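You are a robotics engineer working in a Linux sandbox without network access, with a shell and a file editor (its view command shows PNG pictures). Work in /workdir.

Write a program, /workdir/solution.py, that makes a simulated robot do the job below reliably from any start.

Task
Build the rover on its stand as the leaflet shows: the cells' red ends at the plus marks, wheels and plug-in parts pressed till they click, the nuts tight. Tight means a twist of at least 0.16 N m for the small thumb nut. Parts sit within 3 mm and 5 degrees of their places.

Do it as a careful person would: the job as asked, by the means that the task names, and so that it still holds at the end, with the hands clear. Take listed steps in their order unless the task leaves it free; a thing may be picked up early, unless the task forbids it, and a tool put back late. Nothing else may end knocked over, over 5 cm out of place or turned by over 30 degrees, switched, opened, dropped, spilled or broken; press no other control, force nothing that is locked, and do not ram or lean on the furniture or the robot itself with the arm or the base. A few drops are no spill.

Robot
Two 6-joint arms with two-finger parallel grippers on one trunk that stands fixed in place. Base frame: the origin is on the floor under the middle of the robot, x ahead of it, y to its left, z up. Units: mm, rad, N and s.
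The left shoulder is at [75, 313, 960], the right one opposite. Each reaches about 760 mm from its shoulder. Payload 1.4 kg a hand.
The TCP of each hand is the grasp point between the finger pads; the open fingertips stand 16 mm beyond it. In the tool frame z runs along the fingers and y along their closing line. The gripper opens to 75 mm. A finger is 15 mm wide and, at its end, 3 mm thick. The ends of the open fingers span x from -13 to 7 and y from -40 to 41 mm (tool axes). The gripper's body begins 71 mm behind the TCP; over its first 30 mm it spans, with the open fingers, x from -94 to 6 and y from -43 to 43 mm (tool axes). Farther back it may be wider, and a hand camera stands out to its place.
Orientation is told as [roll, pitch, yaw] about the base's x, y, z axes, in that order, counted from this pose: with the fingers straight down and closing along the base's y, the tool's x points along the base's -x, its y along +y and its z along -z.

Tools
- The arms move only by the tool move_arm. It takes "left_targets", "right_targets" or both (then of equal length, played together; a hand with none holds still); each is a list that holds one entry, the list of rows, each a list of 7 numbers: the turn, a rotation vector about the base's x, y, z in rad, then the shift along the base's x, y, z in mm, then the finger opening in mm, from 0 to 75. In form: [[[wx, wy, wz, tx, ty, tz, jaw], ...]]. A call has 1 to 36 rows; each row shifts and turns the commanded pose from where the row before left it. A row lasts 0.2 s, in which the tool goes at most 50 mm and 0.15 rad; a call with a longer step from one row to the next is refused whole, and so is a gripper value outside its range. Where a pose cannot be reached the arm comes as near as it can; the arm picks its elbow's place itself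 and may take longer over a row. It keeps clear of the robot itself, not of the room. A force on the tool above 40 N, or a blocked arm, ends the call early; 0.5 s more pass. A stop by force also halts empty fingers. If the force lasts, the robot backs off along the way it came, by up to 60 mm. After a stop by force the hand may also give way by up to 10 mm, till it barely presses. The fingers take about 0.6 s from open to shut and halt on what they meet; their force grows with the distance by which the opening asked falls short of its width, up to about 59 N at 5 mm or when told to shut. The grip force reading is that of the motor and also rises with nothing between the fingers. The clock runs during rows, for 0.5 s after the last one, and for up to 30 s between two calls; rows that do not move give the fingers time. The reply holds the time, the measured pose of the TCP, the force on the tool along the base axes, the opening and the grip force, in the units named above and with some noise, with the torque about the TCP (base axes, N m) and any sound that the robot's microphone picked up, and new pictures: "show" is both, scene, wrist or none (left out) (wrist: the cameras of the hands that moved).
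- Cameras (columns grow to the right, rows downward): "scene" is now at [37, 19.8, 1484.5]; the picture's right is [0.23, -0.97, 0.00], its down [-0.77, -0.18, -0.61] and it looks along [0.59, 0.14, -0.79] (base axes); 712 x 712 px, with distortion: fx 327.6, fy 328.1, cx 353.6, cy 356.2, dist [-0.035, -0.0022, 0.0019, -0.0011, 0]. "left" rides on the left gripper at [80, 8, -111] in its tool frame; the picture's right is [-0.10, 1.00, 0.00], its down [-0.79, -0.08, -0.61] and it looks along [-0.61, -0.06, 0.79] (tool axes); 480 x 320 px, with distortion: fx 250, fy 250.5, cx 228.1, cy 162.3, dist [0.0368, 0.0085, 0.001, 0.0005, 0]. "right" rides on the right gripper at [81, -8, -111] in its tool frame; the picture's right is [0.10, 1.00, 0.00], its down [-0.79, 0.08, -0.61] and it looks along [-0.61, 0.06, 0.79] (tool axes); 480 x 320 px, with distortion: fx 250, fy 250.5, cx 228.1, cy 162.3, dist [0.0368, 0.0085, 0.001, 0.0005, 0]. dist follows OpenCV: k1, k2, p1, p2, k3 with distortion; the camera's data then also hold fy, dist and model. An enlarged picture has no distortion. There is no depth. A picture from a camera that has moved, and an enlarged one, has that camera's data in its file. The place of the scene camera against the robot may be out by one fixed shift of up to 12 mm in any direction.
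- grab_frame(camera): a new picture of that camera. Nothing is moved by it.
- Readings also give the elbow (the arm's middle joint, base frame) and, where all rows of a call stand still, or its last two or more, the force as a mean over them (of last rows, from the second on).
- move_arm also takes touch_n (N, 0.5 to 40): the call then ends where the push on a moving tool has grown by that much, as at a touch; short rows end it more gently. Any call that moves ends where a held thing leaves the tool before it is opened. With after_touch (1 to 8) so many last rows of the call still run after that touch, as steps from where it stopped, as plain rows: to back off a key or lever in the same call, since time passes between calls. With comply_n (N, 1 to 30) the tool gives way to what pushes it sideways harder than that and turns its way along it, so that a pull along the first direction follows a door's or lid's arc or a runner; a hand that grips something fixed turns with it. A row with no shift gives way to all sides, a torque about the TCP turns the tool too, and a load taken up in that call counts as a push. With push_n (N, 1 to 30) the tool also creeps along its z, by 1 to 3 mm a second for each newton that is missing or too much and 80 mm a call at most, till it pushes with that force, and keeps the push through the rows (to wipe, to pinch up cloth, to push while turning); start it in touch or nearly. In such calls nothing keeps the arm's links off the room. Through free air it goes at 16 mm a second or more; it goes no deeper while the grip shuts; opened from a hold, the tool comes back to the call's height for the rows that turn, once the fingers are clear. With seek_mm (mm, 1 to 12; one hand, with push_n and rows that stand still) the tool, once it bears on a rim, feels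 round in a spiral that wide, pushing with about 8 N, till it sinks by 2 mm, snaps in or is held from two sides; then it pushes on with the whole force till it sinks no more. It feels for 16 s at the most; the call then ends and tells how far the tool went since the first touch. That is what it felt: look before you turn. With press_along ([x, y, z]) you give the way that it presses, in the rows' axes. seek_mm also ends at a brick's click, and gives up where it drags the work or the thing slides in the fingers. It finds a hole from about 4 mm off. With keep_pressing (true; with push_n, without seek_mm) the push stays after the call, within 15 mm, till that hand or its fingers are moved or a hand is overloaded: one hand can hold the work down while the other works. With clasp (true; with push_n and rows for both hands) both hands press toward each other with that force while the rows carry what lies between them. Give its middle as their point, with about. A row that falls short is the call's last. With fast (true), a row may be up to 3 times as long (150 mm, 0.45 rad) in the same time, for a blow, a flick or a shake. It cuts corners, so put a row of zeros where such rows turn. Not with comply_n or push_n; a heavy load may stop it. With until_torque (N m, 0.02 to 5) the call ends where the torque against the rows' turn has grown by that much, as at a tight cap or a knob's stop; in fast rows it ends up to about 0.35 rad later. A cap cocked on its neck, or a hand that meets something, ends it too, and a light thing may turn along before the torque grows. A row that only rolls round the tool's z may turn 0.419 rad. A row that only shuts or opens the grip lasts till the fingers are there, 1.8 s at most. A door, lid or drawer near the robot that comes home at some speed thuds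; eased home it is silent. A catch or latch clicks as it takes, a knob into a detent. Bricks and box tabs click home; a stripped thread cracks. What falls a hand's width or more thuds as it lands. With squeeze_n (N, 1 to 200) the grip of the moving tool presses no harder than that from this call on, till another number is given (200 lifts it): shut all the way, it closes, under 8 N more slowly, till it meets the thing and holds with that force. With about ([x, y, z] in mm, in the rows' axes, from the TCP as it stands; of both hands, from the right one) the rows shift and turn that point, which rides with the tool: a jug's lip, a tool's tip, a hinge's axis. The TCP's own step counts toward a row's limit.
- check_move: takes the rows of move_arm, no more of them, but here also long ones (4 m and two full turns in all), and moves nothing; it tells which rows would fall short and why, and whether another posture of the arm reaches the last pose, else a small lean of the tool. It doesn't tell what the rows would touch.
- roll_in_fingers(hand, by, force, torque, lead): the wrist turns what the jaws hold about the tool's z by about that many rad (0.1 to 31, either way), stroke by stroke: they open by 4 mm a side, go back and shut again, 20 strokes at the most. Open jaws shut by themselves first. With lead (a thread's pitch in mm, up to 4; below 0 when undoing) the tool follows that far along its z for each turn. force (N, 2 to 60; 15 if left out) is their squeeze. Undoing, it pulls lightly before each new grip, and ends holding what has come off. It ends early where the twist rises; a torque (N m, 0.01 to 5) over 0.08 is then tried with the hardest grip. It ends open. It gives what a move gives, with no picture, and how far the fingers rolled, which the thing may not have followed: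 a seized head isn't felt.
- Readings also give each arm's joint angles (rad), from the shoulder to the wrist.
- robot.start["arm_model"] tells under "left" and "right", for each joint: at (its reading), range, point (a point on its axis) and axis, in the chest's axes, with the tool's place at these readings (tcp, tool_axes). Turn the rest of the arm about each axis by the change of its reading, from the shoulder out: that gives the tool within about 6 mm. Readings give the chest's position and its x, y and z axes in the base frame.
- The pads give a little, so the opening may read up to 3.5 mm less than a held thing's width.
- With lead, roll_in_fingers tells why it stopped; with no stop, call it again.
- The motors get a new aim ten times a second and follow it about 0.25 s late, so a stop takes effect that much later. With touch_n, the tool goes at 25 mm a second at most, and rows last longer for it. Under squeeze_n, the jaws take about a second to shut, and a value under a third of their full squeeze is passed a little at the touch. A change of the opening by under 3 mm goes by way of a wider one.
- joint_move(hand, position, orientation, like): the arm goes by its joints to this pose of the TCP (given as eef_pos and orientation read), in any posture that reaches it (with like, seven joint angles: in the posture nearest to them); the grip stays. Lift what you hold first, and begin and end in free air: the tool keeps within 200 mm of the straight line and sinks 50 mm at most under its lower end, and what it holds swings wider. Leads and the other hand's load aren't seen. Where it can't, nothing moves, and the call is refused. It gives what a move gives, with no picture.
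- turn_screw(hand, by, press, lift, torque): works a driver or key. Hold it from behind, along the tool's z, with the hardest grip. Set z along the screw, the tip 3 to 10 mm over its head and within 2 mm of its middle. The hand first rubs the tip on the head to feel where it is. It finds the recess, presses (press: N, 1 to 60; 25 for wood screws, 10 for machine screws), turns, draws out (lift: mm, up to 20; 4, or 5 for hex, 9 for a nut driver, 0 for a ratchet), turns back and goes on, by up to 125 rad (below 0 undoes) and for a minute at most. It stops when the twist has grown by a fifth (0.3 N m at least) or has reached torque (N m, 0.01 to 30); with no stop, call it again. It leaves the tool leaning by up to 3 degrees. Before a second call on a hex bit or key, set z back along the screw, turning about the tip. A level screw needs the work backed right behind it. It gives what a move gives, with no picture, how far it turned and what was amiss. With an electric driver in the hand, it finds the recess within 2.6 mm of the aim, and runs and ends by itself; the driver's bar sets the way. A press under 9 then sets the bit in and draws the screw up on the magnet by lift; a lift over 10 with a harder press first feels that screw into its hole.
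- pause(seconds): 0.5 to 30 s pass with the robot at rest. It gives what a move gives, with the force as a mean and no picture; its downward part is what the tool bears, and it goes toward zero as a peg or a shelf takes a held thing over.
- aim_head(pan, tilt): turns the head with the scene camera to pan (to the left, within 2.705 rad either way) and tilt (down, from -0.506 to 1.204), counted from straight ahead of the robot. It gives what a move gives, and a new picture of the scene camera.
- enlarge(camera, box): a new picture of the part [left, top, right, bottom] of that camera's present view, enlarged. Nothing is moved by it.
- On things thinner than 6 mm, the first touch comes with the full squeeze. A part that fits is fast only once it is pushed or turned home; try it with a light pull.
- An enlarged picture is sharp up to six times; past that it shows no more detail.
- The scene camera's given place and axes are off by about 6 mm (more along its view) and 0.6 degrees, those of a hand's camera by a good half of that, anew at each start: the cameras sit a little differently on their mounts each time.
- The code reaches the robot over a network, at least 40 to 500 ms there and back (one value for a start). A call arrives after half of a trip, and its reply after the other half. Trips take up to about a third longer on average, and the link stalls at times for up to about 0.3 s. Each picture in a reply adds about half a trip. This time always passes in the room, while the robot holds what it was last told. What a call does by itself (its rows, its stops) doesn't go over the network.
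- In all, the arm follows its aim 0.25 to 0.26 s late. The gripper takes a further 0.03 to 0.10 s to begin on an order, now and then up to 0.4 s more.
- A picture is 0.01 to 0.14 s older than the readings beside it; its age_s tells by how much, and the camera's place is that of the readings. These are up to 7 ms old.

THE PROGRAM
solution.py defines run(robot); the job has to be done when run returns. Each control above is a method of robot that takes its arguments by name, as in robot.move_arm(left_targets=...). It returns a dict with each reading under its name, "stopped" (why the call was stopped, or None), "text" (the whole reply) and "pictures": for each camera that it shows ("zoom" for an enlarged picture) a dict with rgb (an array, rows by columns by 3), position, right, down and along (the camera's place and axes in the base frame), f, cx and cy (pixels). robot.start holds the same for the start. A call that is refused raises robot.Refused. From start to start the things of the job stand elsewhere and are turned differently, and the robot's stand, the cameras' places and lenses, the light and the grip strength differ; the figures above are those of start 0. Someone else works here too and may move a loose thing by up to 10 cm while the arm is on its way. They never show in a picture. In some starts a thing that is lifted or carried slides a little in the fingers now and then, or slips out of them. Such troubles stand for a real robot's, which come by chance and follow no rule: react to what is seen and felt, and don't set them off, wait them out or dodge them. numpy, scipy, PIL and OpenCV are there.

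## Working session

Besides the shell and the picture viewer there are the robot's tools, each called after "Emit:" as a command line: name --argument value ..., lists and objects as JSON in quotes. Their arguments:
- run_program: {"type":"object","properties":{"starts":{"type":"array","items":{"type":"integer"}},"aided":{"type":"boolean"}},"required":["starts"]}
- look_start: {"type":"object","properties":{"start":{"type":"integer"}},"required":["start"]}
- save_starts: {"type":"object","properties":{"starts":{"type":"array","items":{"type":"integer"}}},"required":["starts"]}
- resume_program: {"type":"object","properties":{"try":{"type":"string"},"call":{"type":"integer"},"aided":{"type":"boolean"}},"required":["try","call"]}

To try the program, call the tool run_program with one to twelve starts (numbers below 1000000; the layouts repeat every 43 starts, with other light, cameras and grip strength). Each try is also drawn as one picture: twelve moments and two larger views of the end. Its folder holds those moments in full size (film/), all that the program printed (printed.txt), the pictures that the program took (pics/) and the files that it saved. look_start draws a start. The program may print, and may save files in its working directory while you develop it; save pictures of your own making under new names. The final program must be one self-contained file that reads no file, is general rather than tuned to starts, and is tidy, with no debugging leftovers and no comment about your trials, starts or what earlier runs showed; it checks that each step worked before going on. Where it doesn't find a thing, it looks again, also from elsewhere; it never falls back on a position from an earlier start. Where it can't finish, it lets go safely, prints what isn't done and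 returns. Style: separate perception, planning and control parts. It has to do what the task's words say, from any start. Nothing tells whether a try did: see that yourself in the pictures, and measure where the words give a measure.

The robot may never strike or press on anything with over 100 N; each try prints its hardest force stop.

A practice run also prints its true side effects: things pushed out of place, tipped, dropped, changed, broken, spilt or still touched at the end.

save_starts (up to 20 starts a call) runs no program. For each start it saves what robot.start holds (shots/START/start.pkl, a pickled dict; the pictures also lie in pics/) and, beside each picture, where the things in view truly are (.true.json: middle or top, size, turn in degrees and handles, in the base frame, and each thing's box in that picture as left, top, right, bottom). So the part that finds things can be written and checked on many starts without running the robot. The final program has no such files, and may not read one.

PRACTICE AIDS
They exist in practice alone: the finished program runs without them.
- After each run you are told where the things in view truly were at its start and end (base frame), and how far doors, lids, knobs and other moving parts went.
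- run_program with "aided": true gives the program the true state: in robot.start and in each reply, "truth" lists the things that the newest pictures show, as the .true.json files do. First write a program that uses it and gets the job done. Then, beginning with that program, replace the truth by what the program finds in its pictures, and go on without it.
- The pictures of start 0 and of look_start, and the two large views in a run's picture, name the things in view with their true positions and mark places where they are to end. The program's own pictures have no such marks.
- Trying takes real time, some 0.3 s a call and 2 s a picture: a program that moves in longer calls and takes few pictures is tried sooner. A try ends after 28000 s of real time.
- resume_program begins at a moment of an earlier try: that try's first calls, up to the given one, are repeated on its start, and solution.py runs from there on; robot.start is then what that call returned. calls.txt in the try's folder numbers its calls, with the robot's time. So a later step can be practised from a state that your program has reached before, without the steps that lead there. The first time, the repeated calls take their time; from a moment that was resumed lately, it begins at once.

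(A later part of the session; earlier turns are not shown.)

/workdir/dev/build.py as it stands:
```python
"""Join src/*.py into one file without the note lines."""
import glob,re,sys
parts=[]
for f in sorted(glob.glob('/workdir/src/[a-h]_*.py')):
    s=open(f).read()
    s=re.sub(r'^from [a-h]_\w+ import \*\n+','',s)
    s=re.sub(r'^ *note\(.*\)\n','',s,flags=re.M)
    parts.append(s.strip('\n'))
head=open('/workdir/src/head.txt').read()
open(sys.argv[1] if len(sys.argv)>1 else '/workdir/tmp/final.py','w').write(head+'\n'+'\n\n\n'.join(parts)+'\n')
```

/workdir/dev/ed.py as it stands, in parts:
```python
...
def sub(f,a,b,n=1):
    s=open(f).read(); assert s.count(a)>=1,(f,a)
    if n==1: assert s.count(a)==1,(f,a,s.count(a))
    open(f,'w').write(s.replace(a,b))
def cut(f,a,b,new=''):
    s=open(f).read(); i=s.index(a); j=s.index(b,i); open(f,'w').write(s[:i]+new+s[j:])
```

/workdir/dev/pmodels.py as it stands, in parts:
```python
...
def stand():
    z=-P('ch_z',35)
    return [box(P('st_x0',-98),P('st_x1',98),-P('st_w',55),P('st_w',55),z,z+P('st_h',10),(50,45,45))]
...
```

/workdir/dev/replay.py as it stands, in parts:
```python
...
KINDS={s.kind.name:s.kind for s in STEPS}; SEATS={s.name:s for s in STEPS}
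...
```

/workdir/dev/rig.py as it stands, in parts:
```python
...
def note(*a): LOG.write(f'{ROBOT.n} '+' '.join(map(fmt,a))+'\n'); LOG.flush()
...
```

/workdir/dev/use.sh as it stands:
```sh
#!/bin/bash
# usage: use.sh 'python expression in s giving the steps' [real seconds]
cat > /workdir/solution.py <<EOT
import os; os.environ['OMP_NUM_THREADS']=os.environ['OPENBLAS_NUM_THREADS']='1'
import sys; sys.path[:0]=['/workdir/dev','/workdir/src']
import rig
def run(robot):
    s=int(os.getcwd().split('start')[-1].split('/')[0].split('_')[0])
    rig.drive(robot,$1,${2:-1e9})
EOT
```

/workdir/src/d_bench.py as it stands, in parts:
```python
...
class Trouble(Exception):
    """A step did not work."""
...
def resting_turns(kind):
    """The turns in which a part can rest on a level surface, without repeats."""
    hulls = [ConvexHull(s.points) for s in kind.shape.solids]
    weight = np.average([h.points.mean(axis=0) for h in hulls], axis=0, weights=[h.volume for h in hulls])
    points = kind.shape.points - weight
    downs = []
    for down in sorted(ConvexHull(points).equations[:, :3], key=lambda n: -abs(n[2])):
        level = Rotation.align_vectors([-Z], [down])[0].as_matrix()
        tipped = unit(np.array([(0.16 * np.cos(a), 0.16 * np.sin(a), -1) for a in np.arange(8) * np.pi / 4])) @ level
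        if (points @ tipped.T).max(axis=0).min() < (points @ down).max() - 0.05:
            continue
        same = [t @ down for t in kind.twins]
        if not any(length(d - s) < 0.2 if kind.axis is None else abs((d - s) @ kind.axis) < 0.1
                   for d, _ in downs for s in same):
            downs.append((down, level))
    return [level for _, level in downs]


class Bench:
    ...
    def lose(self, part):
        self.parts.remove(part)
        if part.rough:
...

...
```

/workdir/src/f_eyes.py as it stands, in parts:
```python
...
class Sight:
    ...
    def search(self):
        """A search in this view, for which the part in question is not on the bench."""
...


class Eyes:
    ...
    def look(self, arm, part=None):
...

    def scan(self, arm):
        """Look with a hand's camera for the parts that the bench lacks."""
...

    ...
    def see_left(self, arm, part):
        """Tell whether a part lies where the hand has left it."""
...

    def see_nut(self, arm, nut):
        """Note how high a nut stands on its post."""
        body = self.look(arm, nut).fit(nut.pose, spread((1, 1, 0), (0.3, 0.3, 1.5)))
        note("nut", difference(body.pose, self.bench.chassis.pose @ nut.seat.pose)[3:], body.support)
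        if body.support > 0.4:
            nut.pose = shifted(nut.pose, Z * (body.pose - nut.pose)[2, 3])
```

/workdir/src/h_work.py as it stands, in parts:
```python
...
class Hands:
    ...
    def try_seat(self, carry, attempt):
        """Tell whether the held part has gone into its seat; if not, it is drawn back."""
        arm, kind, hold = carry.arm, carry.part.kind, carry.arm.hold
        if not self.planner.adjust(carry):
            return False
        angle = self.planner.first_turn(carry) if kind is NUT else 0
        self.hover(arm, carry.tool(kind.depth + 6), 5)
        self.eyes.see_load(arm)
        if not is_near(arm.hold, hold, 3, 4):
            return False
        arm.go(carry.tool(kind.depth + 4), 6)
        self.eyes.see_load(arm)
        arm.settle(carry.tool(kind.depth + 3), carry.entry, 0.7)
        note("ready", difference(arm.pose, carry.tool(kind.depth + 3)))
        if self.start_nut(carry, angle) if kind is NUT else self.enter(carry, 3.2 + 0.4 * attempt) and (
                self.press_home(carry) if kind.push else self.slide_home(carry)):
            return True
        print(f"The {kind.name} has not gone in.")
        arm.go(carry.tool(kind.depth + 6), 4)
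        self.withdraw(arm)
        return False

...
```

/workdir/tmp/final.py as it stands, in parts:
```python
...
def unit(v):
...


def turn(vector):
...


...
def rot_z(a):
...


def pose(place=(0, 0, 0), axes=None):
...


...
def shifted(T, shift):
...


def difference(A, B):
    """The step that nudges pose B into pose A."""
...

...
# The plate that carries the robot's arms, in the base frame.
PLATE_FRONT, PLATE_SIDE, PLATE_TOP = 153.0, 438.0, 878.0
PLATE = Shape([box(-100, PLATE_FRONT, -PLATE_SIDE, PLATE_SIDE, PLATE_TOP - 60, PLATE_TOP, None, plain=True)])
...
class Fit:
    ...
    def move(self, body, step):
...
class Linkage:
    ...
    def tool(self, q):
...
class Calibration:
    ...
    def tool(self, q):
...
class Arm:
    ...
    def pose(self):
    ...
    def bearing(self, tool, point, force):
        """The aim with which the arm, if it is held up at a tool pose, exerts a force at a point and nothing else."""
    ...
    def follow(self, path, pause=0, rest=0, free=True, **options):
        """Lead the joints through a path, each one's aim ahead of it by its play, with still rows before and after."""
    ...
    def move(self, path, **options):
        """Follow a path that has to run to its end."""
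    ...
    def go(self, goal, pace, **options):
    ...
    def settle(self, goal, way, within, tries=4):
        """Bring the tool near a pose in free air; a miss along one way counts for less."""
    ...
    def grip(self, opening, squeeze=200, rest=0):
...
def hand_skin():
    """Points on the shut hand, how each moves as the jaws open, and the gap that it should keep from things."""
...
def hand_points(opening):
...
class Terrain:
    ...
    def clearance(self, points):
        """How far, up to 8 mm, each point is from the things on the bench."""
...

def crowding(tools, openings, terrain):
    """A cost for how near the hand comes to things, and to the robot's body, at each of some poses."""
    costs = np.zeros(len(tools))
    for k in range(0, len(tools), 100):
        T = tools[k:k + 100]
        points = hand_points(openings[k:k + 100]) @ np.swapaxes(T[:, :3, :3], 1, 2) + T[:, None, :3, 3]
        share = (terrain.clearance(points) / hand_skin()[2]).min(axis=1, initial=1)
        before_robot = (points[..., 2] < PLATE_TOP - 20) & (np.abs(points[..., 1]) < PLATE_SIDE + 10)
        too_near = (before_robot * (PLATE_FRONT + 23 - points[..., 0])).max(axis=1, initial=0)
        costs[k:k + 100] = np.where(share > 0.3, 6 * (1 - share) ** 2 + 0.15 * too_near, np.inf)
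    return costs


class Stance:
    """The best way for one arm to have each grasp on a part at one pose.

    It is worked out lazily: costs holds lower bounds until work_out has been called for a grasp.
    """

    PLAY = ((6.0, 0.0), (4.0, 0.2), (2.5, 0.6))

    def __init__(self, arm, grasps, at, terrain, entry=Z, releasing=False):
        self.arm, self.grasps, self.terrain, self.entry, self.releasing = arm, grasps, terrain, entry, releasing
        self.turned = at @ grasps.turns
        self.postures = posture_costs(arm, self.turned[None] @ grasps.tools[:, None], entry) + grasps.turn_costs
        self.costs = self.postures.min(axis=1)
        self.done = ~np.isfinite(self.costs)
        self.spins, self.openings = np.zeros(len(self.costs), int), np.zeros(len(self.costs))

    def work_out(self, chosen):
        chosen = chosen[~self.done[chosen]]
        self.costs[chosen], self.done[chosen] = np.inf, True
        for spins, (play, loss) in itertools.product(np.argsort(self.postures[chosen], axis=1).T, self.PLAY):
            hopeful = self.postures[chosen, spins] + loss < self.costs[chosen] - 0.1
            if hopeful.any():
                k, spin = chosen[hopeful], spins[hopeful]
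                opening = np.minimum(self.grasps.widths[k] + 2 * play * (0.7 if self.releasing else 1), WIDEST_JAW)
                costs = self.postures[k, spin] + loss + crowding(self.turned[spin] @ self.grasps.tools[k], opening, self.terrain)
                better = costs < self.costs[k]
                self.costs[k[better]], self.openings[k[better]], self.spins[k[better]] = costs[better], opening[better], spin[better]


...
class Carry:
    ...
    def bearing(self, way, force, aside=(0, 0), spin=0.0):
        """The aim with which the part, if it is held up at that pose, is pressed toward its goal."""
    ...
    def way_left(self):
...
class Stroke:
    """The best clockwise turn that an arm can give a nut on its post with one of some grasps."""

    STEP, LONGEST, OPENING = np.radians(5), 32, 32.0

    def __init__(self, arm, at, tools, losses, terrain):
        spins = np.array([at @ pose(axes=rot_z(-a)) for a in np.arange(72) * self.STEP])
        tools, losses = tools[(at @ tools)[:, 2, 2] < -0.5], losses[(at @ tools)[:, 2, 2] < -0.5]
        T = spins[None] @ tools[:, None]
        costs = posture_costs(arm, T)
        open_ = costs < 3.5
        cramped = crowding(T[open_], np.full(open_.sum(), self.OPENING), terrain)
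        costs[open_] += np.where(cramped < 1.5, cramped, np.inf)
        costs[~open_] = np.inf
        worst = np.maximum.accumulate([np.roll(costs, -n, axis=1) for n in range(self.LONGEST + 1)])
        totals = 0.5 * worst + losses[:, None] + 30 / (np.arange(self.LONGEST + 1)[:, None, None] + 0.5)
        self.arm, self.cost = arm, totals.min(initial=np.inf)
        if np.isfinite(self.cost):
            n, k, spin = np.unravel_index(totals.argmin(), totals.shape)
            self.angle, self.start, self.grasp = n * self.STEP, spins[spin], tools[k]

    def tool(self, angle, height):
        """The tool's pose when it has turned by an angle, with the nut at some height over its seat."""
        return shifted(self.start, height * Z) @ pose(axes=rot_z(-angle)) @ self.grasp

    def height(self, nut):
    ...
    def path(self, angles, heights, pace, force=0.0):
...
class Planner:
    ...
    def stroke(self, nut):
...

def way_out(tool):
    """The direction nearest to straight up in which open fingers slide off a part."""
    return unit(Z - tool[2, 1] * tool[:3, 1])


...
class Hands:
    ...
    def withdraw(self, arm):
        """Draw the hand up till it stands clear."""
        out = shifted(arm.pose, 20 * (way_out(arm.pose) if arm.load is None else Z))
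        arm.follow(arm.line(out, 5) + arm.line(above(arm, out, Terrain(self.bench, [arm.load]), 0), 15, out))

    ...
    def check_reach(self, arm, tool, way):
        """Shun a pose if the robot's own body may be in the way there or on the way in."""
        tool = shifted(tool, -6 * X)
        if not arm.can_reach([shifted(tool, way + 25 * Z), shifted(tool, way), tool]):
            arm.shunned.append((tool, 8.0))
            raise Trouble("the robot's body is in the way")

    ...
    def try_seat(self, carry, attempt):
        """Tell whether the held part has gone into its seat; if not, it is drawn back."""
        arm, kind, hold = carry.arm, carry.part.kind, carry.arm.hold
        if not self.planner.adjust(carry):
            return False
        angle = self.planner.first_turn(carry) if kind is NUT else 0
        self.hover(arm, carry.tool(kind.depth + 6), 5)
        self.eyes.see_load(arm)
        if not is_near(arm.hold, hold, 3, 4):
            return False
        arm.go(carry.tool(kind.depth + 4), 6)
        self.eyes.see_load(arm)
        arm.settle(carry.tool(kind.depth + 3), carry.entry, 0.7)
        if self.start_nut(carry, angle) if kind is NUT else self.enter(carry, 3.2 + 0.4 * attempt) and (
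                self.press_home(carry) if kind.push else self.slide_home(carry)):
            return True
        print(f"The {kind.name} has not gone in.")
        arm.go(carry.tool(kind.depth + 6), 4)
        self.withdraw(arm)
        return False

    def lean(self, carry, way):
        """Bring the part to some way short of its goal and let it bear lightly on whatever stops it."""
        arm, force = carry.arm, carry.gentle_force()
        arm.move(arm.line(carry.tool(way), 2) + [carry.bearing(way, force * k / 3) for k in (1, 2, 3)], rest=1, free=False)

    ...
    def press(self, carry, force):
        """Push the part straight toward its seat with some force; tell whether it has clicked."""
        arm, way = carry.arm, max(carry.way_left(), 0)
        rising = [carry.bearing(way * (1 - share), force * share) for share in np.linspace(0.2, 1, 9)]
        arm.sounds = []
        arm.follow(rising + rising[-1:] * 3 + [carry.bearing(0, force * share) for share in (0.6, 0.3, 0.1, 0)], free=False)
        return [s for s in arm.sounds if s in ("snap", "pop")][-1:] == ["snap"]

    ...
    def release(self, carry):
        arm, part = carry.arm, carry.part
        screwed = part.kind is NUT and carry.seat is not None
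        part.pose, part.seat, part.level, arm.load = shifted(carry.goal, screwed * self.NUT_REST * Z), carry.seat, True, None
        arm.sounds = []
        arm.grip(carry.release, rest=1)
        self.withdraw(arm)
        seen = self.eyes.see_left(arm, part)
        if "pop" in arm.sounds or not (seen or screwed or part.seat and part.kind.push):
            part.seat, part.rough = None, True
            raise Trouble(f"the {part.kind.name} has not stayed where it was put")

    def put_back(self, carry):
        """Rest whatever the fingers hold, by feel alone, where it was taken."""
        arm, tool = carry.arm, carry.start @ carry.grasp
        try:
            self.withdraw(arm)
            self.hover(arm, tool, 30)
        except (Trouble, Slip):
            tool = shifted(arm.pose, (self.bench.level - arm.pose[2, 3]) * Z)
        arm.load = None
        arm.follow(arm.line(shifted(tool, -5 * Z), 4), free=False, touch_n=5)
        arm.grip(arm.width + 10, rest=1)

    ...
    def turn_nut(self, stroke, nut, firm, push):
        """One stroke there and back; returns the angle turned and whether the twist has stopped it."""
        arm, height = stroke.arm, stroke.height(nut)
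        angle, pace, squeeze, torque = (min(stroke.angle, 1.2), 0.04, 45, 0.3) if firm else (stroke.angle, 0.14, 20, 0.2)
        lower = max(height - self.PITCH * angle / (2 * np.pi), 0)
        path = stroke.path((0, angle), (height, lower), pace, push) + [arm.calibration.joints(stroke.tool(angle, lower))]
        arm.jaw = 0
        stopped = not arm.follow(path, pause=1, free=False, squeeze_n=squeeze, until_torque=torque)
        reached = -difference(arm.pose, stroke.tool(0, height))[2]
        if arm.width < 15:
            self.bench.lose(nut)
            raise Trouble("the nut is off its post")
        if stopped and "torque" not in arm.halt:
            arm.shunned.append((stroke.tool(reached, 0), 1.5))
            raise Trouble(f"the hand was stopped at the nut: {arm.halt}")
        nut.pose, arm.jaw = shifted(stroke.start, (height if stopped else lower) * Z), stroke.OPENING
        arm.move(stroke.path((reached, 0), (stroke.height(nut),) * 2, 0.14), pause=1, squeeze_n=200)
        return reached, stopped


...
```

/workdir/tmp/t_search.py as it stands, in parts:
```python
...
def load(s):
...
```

```bash
cd /workdir; python3 - <<'E'
import pickle,re
for y,z,jaw,yaw,tilt,xl,q,t in pickle.load(open('runs/019_start1/scan.pkl','rb')):
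    if xl is None: continue
    m=re.search(r"fall short: rows? ([\d, ]+)",t); 
    rows=list(map(int,re.findall(r"\d+",m.group(1)))) if m else []
    s=re.search(r"\(row (\d+): (.*?); short by ([\d.]+) mm",t)
    print(y,z,jaw,'yaw',yaw,'tilt',tilt,'jointlimit x',xl,'|', 'free' if not rows else f"first row {rows[0]} x={250-10*(rows[0]-9)} limit {250-10*(rows[0]-9)+float(s.group(3)):.0f} {s.group(2)[:40]}")
E
```

```text
371 780 26 yaw 0 tilt 0 jointlimit x 130.0 | first row 17 x=170 limit 180 the arm would meet the robot's body
371 780 26 yaw 0 tilt 15 jointlimit x 130.0 | first row 18 x=160 limit 167 the arm would meet the robot's body
371 780 26 yaw 0 tilt 30 jointlimit x 130.0 | first row 18 x=160 limit 164 the arm would meet the robot's body
371 780 26 yaw 0 tilt 45 jointlimit x 130.0 | first row 19 x=150 limit 160 the arm would meet the robot's body
371 780 26 yaw 45 tilt 0 jointlimit x 130.0 | first row 14 x=200 limit 210 the arm would meet the robot's body
371 780 26 yaw 45 tilt 15 jointlimit x 130.0 | first row 15 x=190 limit 197 the arm would meet the robot's body
371 780 26 yaw 45 tilt 30 jointlimit x 130.0 | first row 15 x=190 limit 194 the arm would meet the robot's body
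371 780 26 yaw 45 tilt 45 jointlimit x 130.0 | first row 15 x=190 limit 197 the arm would meet the robot's body
371 780 26 yaw 90 tilt 0 jointlimit x 130.0 | first row 12 x=220 limit 227 the arm would meet the robot's body
371 780 26 yaw 90 tilt 15 jointlimit x 130.0 | first row 14 x=200 limit 211 the arm would meet the robot's body
371 780 26 yaw 90 tilt 30 jointlimit x 130.0 | first row 14 x=200 limit 204 the arm would meet the robot's body
371 780 26 yaw 90 tilt 45 jointlimit x 130.0 | first row 14 x=200 limit 204 the arm would meet the robot's body
371 780 26 yaw 135 tilt 0 jointlimit x 130.0 | first row 8 x=260 limit 264 the arm would meet the robot's body
371 780 26 yaw 135 tilt 15 jointlimit x 130.0 | first row 9 x=250 limit 253 the arm would meet the robot's body
371 780 26 yaw 135 tilt 30 jointlimit x 130.0 | first row 13 x=210 limit 215 the arm would meet the robot's body
371 780 26 yaw 270 tilt 0 jointlimit x 150.0 | first row 12 x=220 limit 226 the arm would meet the robot's body
371 780 26 yaw 270 tilt 15 jointlimit x 130.0 | first row 14 x=200 limit 211 the arm would meet the robot's body
371 780 26 yaw 270 tilt 30 jointlimit x 130.0 | first row 14 x=200 limit 204 the arm would meet the robot's body
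371 780 26 yaw 270 tilt 45 jointlimit x 130.0 | first row 14 x=200 limit 204 the arm would meet the robot's body
371 780 26 yaw 315 tilt 0 jointlimit x 130.0 | first row 14 x=200 limit 208 the arm would meet the robot's body
371 780 26 yaw 315 tilt 15 jointlimit x 130.0 | first row 15 x=190 limit 197 the arm would meet the robot's body
371 780 26 yaw 315 tilt 30 jointlimit x 130.0 | first row 15 x=190 limit 194 the arm would meet the robot's body
371 780 26 yaw 315 tilt 45 jointlimit x 130.0 | first row 15 x=190 limit 197 the arm would meet the robot's body
371 815 26 yaw 0 tilt 0 jointlimit x 130.0 | first row 18 x=160 limit 170 the arm would meet the robot's body
371 815 26 yaw 0 tilt 15 jointlimit x 130.0 | first row 17 x=170 limit 175 the arm would meet the robot's body
371 815 26 yaw 0 tilt 30 jointlimit x 130.0 | first row 17 x=170 limit 178 the arm would meet the robot's body
371 815 26 yaw 90 tilt 0 jointlimit x 130.0 | first row 13 x=210 limit 222 the arm would meet the robot's body
371 815 26 yaw 90 tilt 15 jointlimit x 130.0 | first row 14 x=200 limit 208 the arm would meet the robot's body
371 815 26 yaw 90 tilt 30 jointlimit x 130.0 | first row 14 x=200 limit 207 the arm would meet the robot's body
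371 815 26 yaw 270 tilt 0 jointlimit x 130.0 | first row 13 x=210 limit 220 the arm would meet the robot's body
371 815 26 yaw 270 tilt 15 jointlimit x 130.0 | first row 14 x=200 limit 207 the arm would meet the robot's body
371 815 26 yaw 270 tilt 30 jointlimit x 130.0 | first row 14 x=200 limit 207 the arm would meet the robot's body
313 780 26 yaw 0 tilt 0 jointlimit x 130.0 | first row 15 x=190 limit 200 the arm would meet the robot's body
313 780 26 yaw 0 tilt 15 jointlimit x 130.0 | first row 17 x=170 limit 180 the arm would meet the robot's body
313 780 26 yaw 0 tilt 30 jointlimit x 130.0 | first row 18 x=160 limit 164 the arm would meet the robot's body
313 780 26 yaw 90 tilt 0 jointlimit x 130.0 | first row 12 x=220 limit 227 the arm would meet the robot's body
313 780 26 yaw 90 tilt 15 jointlimit x 130.0 | first row 14 x=200 limit 211 the arm would meet the robot's body
313 780 26 yaw 90 tilt 30 jointlimit x 130.0 | first row 14 x=200 limit 204 the arm would meet the robot's body
313 780 26 yaw 270 tilt 0 jointlimit x 150.0 | first row 12 x=220 limit 226 the arm would meet the robot's body
313 780 26 yaw 270 tilt 15 jointlimit x 130.0 | first row 14 x=200 limit 211 the arm would meet the robot's body
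313 780 26 yaw 270 tilt 30 jointlimit x 130.0 | first row 14 x=200 limit 204 the arm would meet the robot's body
200 780 26 yaw 0 tilt 0 jointlimit x 130.0 | first row 17 x=170 limit 176 the arm would meet the robot's body
200 780 26 yaw 0 tilt 15 jointlimit x 130.0 | first row 18 x=160 limit 167 the arm would meet the robot's body
200 780 26 yaw 0 tilt 30 jointlimit x 130.0 | first row 18 x=160 limit 164 the arm would meet the robot's body
200 780 26 yaw 90 tilt 0 jointlimit x 180.0 | first row 12 x=220 limit 227 the arm would meet the robot's body
200 780 26 yaw 90 tilt 15 jointlimit x 130.0 | first row 14 x=200 limit 211 the arm would meet the robot's body
200 780 26 yaw 90 tilt 30 jointlimit x 130.0 | first row 14 x=200 limit 204 the arm would meet the robot's body
200 780 26 yaw 270 tilt 0 jointlimit x 130.0 | first row 12 x=220 limit 226 the arm would meet the robot's body
200 780 26 yaw 270 tilt 15 jointlimit x 130.0 | first row 14 x=200 limit 211 the arm would meet the robot's body
200 780 26 yaw 270 tilt 30 jointlimit x 130.0 | first row 14 x=200 limit 204 the arm would meet the robot's body
100 780 26 yaw 0 tilt 0 jointlimit x 130.0 | first row 18 x=160 limit 170 the arm would meet the robot's body
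100 780 26 yaw 0 tilt 15 jointlimit x 130.0 | first row 18 x=160 limit 167 the arm would meet the robot's body
100 780 26 yaw 0 tilt 30 jointlimit x 130.0 | first row 18 x=160 limit 164 the arm would meet the robot's body
100 780 26 yaw 90 tilt 30 jointlimit x 250.0 | free
100 780 26 yaw 270 tilt 0 jointlimit x 130.0 | first row 12 x=220 limit 226 the arm would meet the robot's body
100 780 26 yaw 270 tilt 15 jointlimit x 130.0 | first row 14 x=200 limit 211 the arm would meet the robot's body
100 780 26 yaw 270 tilt 30 jointlimit x 130.0 | first row 14 x=200 limit 204 the arm would meet the robot's body
371 780 58 yaw 0 tilt 0 jointlimit x 130.0 | first row 17 x=170 limit 180 the arm would meet the robot's body
371 780 58 yaw 0 tilt 15 jointlimit x 130.0 | first row 18 x=160 limit 167 the arm would meet the robot's body
371 780 58 yaw 0 tilt 30 jointlimit x 130.0 | first row 18 x=160 limit 164 the arm would meet the robot's body
371 780 58 yaw 90 tilt 0 jointlimit x 130.0 | first row 12 x=220 limit 227 the arm would meet the robot's body
371 780 58 yaw 90 tilt 15 jointlimit x 130.0 | first row 14 x=200 limit 211 the arm would meet the robot's body
371 780 58 yaw 90 tilt 30 jointlimit x 130.0 | first row 14 x=200 limit 204 the arm would meet the robot's body
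371 780 58 yaw 270 tilt 0 jointlimit x 150.0 | first row 12 x=220 limit 226 the arm would meet the robot's body
371 780 58 yaw 270 tilt 15 jointlimit x 130.0 | first row 14 x=200 limit 211 the arm would meet the robot's body
371 780 58 yaw 270 tilt 30 jointlimit x 130.0 | first row 14 x=200 limit 204 the arm would meet the robot's body
430 780 26 yaw 0 tilt 0 jointlimit x 130.0 | first row 18 x=160 limit 170 the arm would meet the robot's body
430 780 26 yaw 0 tilt 15 jointlimit x 130.0 | first row 18 x=160 limit 167 the arm would meet the robot's body
430 780 26 yaw 0 tilt 30 jointlimit x 130.0 | first row 18 x=160 limit 164 the arm would meet the robot's body
430 780 26 yaw 90 tilt 0 jointlimit x 130.0 | first row 12 x=220 limit 227 the arm would meet the robot's body
430 780 26 yaw 90 tilt 15 jointlimit x 130.0 | first row 14 x=200 limit 211 the arm would meet the robot's body
430 780 26 yaw 90 tilt 30 jointlimit x 130.0 | first row 14 x=200 limit 204 the arm would meet the robot's body
430 780 26 yaw 270 tilt 0 jointlimit x 230.0 | free
430 780 26 yaw 270 tilt 15 jointlimit x 190.0 | first row 14 x=200 limit 211 the arm would meet the robot's body
430 780 26 yaw 270 tilt 30 jointlimit x 130.0 | first row 14 x=200 limit 204 the arm would meet the robot's body
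```

```bash
cd /workdir; cat dev/ed.py; cp -r src tmp/src_018; python3 - <<'E'
import sys; sys.path[:0]=['dev']
from ed import *
sub(B,"PLATE_FRONT, PLATE_SIDE, PLATE_TOP = 153.0, 438.0, 878.0","PLATE_FRONT, PLATE_SIDE, PLATE_BOTTOM, PLATE_TOP = 153.0, 438.0, 800.0, 878.0")
sub(D,"key=lambda n: -abs(n[2])):","key=lambda n: 0.01 * n[2] - abs(n[2])):")
cut(G,'''def crowding(tools''','''class Stance''','''def crowding(tools, openings, terrain):
    """A cost for how near the hand comes to things at each of some poses; the robot keeps a wide-open hand off its plate."""
    costs = np.zeros(len(tools))
    for k in range(0, len(tools), 100):
        turns, places = np.swapaxes(tools[k:k + 100, :3, :3], 1, 2), tools[k:k + 100, None, :3, 3]
        share = (terrain.clearance(hand_points(openings[k:k + 100]) @ turns + places) / hand_skin()[2]).min(axis=1, initial=1)
        costs[k:k + 100] = np.where(share > 0.3, 6 * (1 - share) ** 2, np.inf)
        if places[..., 0].min() < PLATE_FRONT + 150:
            x, y, z = np.moveaxis(hand_points(WIDEST_JAW) @ turns + places, -1, 0)
            beside = (z > PLATE_BOTTOM - 8) & (z < PLATE_TOP - 20) & (np.abs(y) < PLATE_SIDE + 10)
            costs[k:k + 100] += 0.25 * (beside * (PLATE_FRONT + 20 - x)).max(axis=1, initial=0)
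    return costs


''')
sub(G,'''    PLAY = ((6.0, 0.0), (4.0, 0.2), (2.5, 0.6))
''','''    TAKING, RELEASING = ((12, 0.0), (8, 0.2), (5, 0.6)), ((14, 0.0), (8.4, 0.05), (5.6, 0.2), (3.5, 0.6))
''')
sub(G,'''        self.arm, self.grasps, self.terrain, self.entry, self.releasing = arm, grasps, terrain, entry, releasing
''','''        self.arm, self.grasps, self.terrain, self.entry = arm, grasps, terrain, entry
        self.plays = self.RELEASING if releasing else self.TAKING
''')
sub(G,"axis=1).T, self.PLAY):","axis=1).T, self.plays):")
sub(G,"self.grasps.widths[k] + 2 * play * (0.7 if self.releasing else 1), WIDEST_JAW)","self.grasps.widths[k] + play, WIDEST_JAW)")
sub(G,'''    It is worked out lazily: costs holds lower bounds until work_out has been called for a grasp.
''','''    It is worked out lazily: costs holds lower bounds until work_out has been called for a grasp.
    plays: by how much the fingers may open beyond the part's width, each with a cost.
''')
sub(G,'''def way_out(tool):
    """The direction nearest to straight up in which open fingers slide off a part."""
    return unit(Z - tool[2, 1] * tool[:3, 1])''','''def way_up(tool):
    """Straight up or, close to the robot's plate, up and away from that."""
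    return unit(Z + X * np.clip((PLATE_FRONT + 62 - tool[0, 3]) / 30, 0, 1))


def way_out(tool):
    """The direction nearest to the way up in which open fingers slide off a part."""
    up, closing = way_up(tool), tool[:3, 1]
    return unit(up - (up @ closing) * closing)''')
sub(G,'''        self.arm, self.cost = arm, totals.min(initial=np.inf)
''','''        self.arm, self.cost, self.drift = arm, totals.min(initial=np.inf), np.zeros(3)
''')
sub(G,'''    """The best clockwise turn that an arm can give a nut on its post with one of some grasps."""
''','''    """The best clockwise turn that an arm can give a nut on its post with one of some grasps.

    drift is by how much the arm's reckoning has strayed from the post at the end of the turn.
    """
''')
sub(G,'''        return shifted(self.start, height * Z) @ pose(axes=rot_z(-angle)) @ self.grasp
''','''        return shifted(self.start, height * Z + self.drift * angle / self.angle) @ pose(axes=rot_z(-angle)) @ self.grasp
''')
sub(H,"20 * (way_out(arm.pose) if arm.load is None else Z))","20 * (way_out if arm.load is None else way_up)(arm.pose))")
sub(H,"tool = shifted(tool, -6 * X)","tool = shifted(tool, -4 * X)")
sub(H,'''        note("ready", difference(arm.pose, carry.tool(kind.depth + 3)))
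''','''        note("ready", difference(arm.pose, carry.tool(kind.depth + 3)))
        arm.sounds = []
''')
sub(H,'''        print(f"The {kind.name} has not gone in.")
        arm.go(carry.tool(kind.depth + 6), 4)
        self.withdraw(arm)
        return False
''','''        if carry.way_left() < (8 if kind is NUT else kind.depth - 2) and self.is_fast(carry):
            self.press(carry, kind.push + 2)
            return True
        print(f"The {kind.name} has not gone in.")
        arm.go(carry.tool(kind.depth + 6), 4)
        self.withdraw(arm)
        return False

    def is_fast(self, carry):
        """Tell whether the part stands up to a light pull; a longer one would lift the chassis off its stand."""
        arm, way = carry.arm, carry.way_left()
        arm.go(carry.tool(way + 7), 2, rest=1, free=False)
        sight = self.eyes.look(arm)
        note("pulled", way, carry.way_left(), sight.sure)
        return not sight.sure or carry.way_left() < way + 2
''')
sub(H,'''        arm.sounds = []
        arm.follow(rising''','''        arm.follow(rising''')
sub(H,'''        seen = self.eyes.see_left(arm, part)
''','''        seen = self.eyes.see_left(arm, part)
        if part.seat and part.kind is WHEEL and not seen:
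            self.level_wheel(carry)
''')
sub(H,'''    def put_back(self, carry):''','''    def level_wheel(self, carry):
        """Draw a mounted wheel gently outward, so that its motor drops back if it has ridden up in its bay."""
        arm = carry.arm
        arm.go(shifted(carry.tool(0), 30 * Z), 8)
        arm.settle(shifted(carry.tool(0), 30 * Z), Z, 1.5)
        arm.go(carry.tool(0), 4, free=False)
        arm.grip(0, 15, rest=2)
        arm.move([carry.bearing(0, -force) for force in (1, 2, 3, 3, 2, 1, 0)], rest=1, free=False)
        arm.grip(carry.release, rest=1)
        self.withdraw(arm)
        note("levelled", self.eyes.see_left(arm, carry.part))

    def put_back(self, carry):''')
sub(H,'''        reached = -difference(arm.pose, stroke.tool(0, height))[2]
        note("turned", firm, arm.width, np.degrees(reached), difference(arm.pose, stroke.tool(reached, lower)))
        if arm.width < 15:
            self.bench.lose(nut)
            raise Trouble("the nut is off its post")
''','''        reached = -difference(arm.pose, stroke.tool(0, height))[2]
        note("turned", firm, arm.width, np.degrees(reached), difference(arm.pose, stroke.tool(reached, lower)), stroke.drift)
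        if arm.width < 15:
            self.withdraw(arm)
            arm.grip(stroke.OPENING, rest=1)
            if not self.eyes.see_nut(arm, nut):
                self.bench.lose(nut)
            raise Trouble("the fingers have lost the nut")
''')
sub(H,'''        nut.pose, arm.jaw = shifted(stroke.start, (height if stopped else lower) * Z), stroke.OPENING
''','''        if not stopped and not firm:
            stroke.drift[:2] += 0.4 * difference(arm.pose, stroke.tool(reached, lower))[3:5]
        nut.pose, arm.jaw = shifted(stroke.start, (height if stopped else lower) * Z), stroke.OPENING
''')
sub(F,'''        """Note how high a nut stands on its post."""''','''        """Note how high a nut stands on its post; tell whether it may be there."""''')
sub(F,'''            nut.pose = shifted(nut.pose, Z * (body.pose - nut.pose)[2, 3])''','''            nut.pose = shifted(nut.pose, Z * (body.pose - nut.pose)[2, 3])
        return body.support > 0.25 or body.count < 30''')
E
python3 - <<'E'
import sys; sys.path[:0]=['/workdir/dev','/workdir/src']
from replay import *
for k in KINDS.values(): print(k.name,[round(float(r[2,2]),2) for r in resting_turns(k)])
E
cat tmp/t_plan2.py; python3 tmp/t_plan2.py 18/1:47:2
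```

```text
B,C,D,E,F,G,H=[f'/workdir/src/{n}.py' for n in('b_models','c_vision','d_bench','e_arm','f_eyes','g_plan','h_work')]
def sub(f,a,b,n=1):
    s=open(f).read(); assert s.count(a)>=1,(f,a)
    if n==1: assert s.count(a)==1,(f,a,s.count(a))
    open(f,'w').write(s.replace(a,b))
def cut(f,a,b,new=''):
    s=open(f).read(); i=s.index(a); j=s.index(b,i); open(f,'w').write(s[:i]+new+s[j:])
cell [0.99, 0.06, 0.0]
line sensor [1.0, -1.0, 0.46, 0.46, 0.0, 0.0, 0.0, 0.0]
caster [1.0, -1.0, 0.33, 0.0]
motor [1.0, 0.78, 0.78, 0.0]
wheel [1.0, 0.02]
spacer [1.0, -0.0]
deck [1.0, -1.0]
nut [1.0, 0.0]
beacon [1.0, -1.0, -0.71, -0.02]
distance sensor [1.0, -0.99, 0.62, 0.62, 0.55, 0.48, 0.36, -0.14, -0.06]
control module [1.0, -1.0, 0.48, 0.48, 0.0, 0.0, 0.0, 0.0]
import sys,time; sys.path[:0]=['/workdir/dev']
from replay import *
for a in sys.argv[1:]:
    run,n,*steps=a.split(':'); P,seat=planner(run,int(n)); print(a)
    for k in map(int,steps):
      for _ in range(3):
        t=time.time()
        try: c=P.next_carry(STEPS[k])
        except Trouble as e: print(e); break
        print(' ',STEPS[k].name,fmt(c),f'{time.time()-t:.1f}s'); c.part.pose=c.goal; c.part.seat=c.seat
        if c.seat: break
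18/1:47:2
  line sensor left cost 6.4 w46 +12 +14 (14, 0, 67, 0.32) (15, 0, 67, 0.31) from [167. 375. 754.] 1.6s
```

```bash
cd /workdir; python3 - <<'E'
import sys; sys.path[:0]=['dev']
from ed import *
cut(H,'''    def is_fast(self''','''    def lean(self''','''    def is_fast(self, carry):
        """Tell whether the part stands up to a short pull; a longer one would lift the chassis off its stand."""
        arm, way = carry.arm, carry.way_left()
        for pull in (7, 15) if way > 1.5 else (7,):
            arm.go(carry.tool(way + pull), 2, rest=1, free=False)
            if self.eyes.look(arm).sure and carry.way_left() > way + 2:
                return False
        note("FAST", way, carry.way_left())
        return True

''')
E
python3 dev/build.py && python3 dev/lint.py | grep -v "long" | head; dev/use.sh 'range(18)' 7000; cp -r src tmp/src_020
```

```text
undefined a in top
undefined k in top
undefined x in top
undefined y in top
undefined z in top
undefined name in top
undefined s in top
undefined y0 in top
undefined y1 in top
undefined side in top
```

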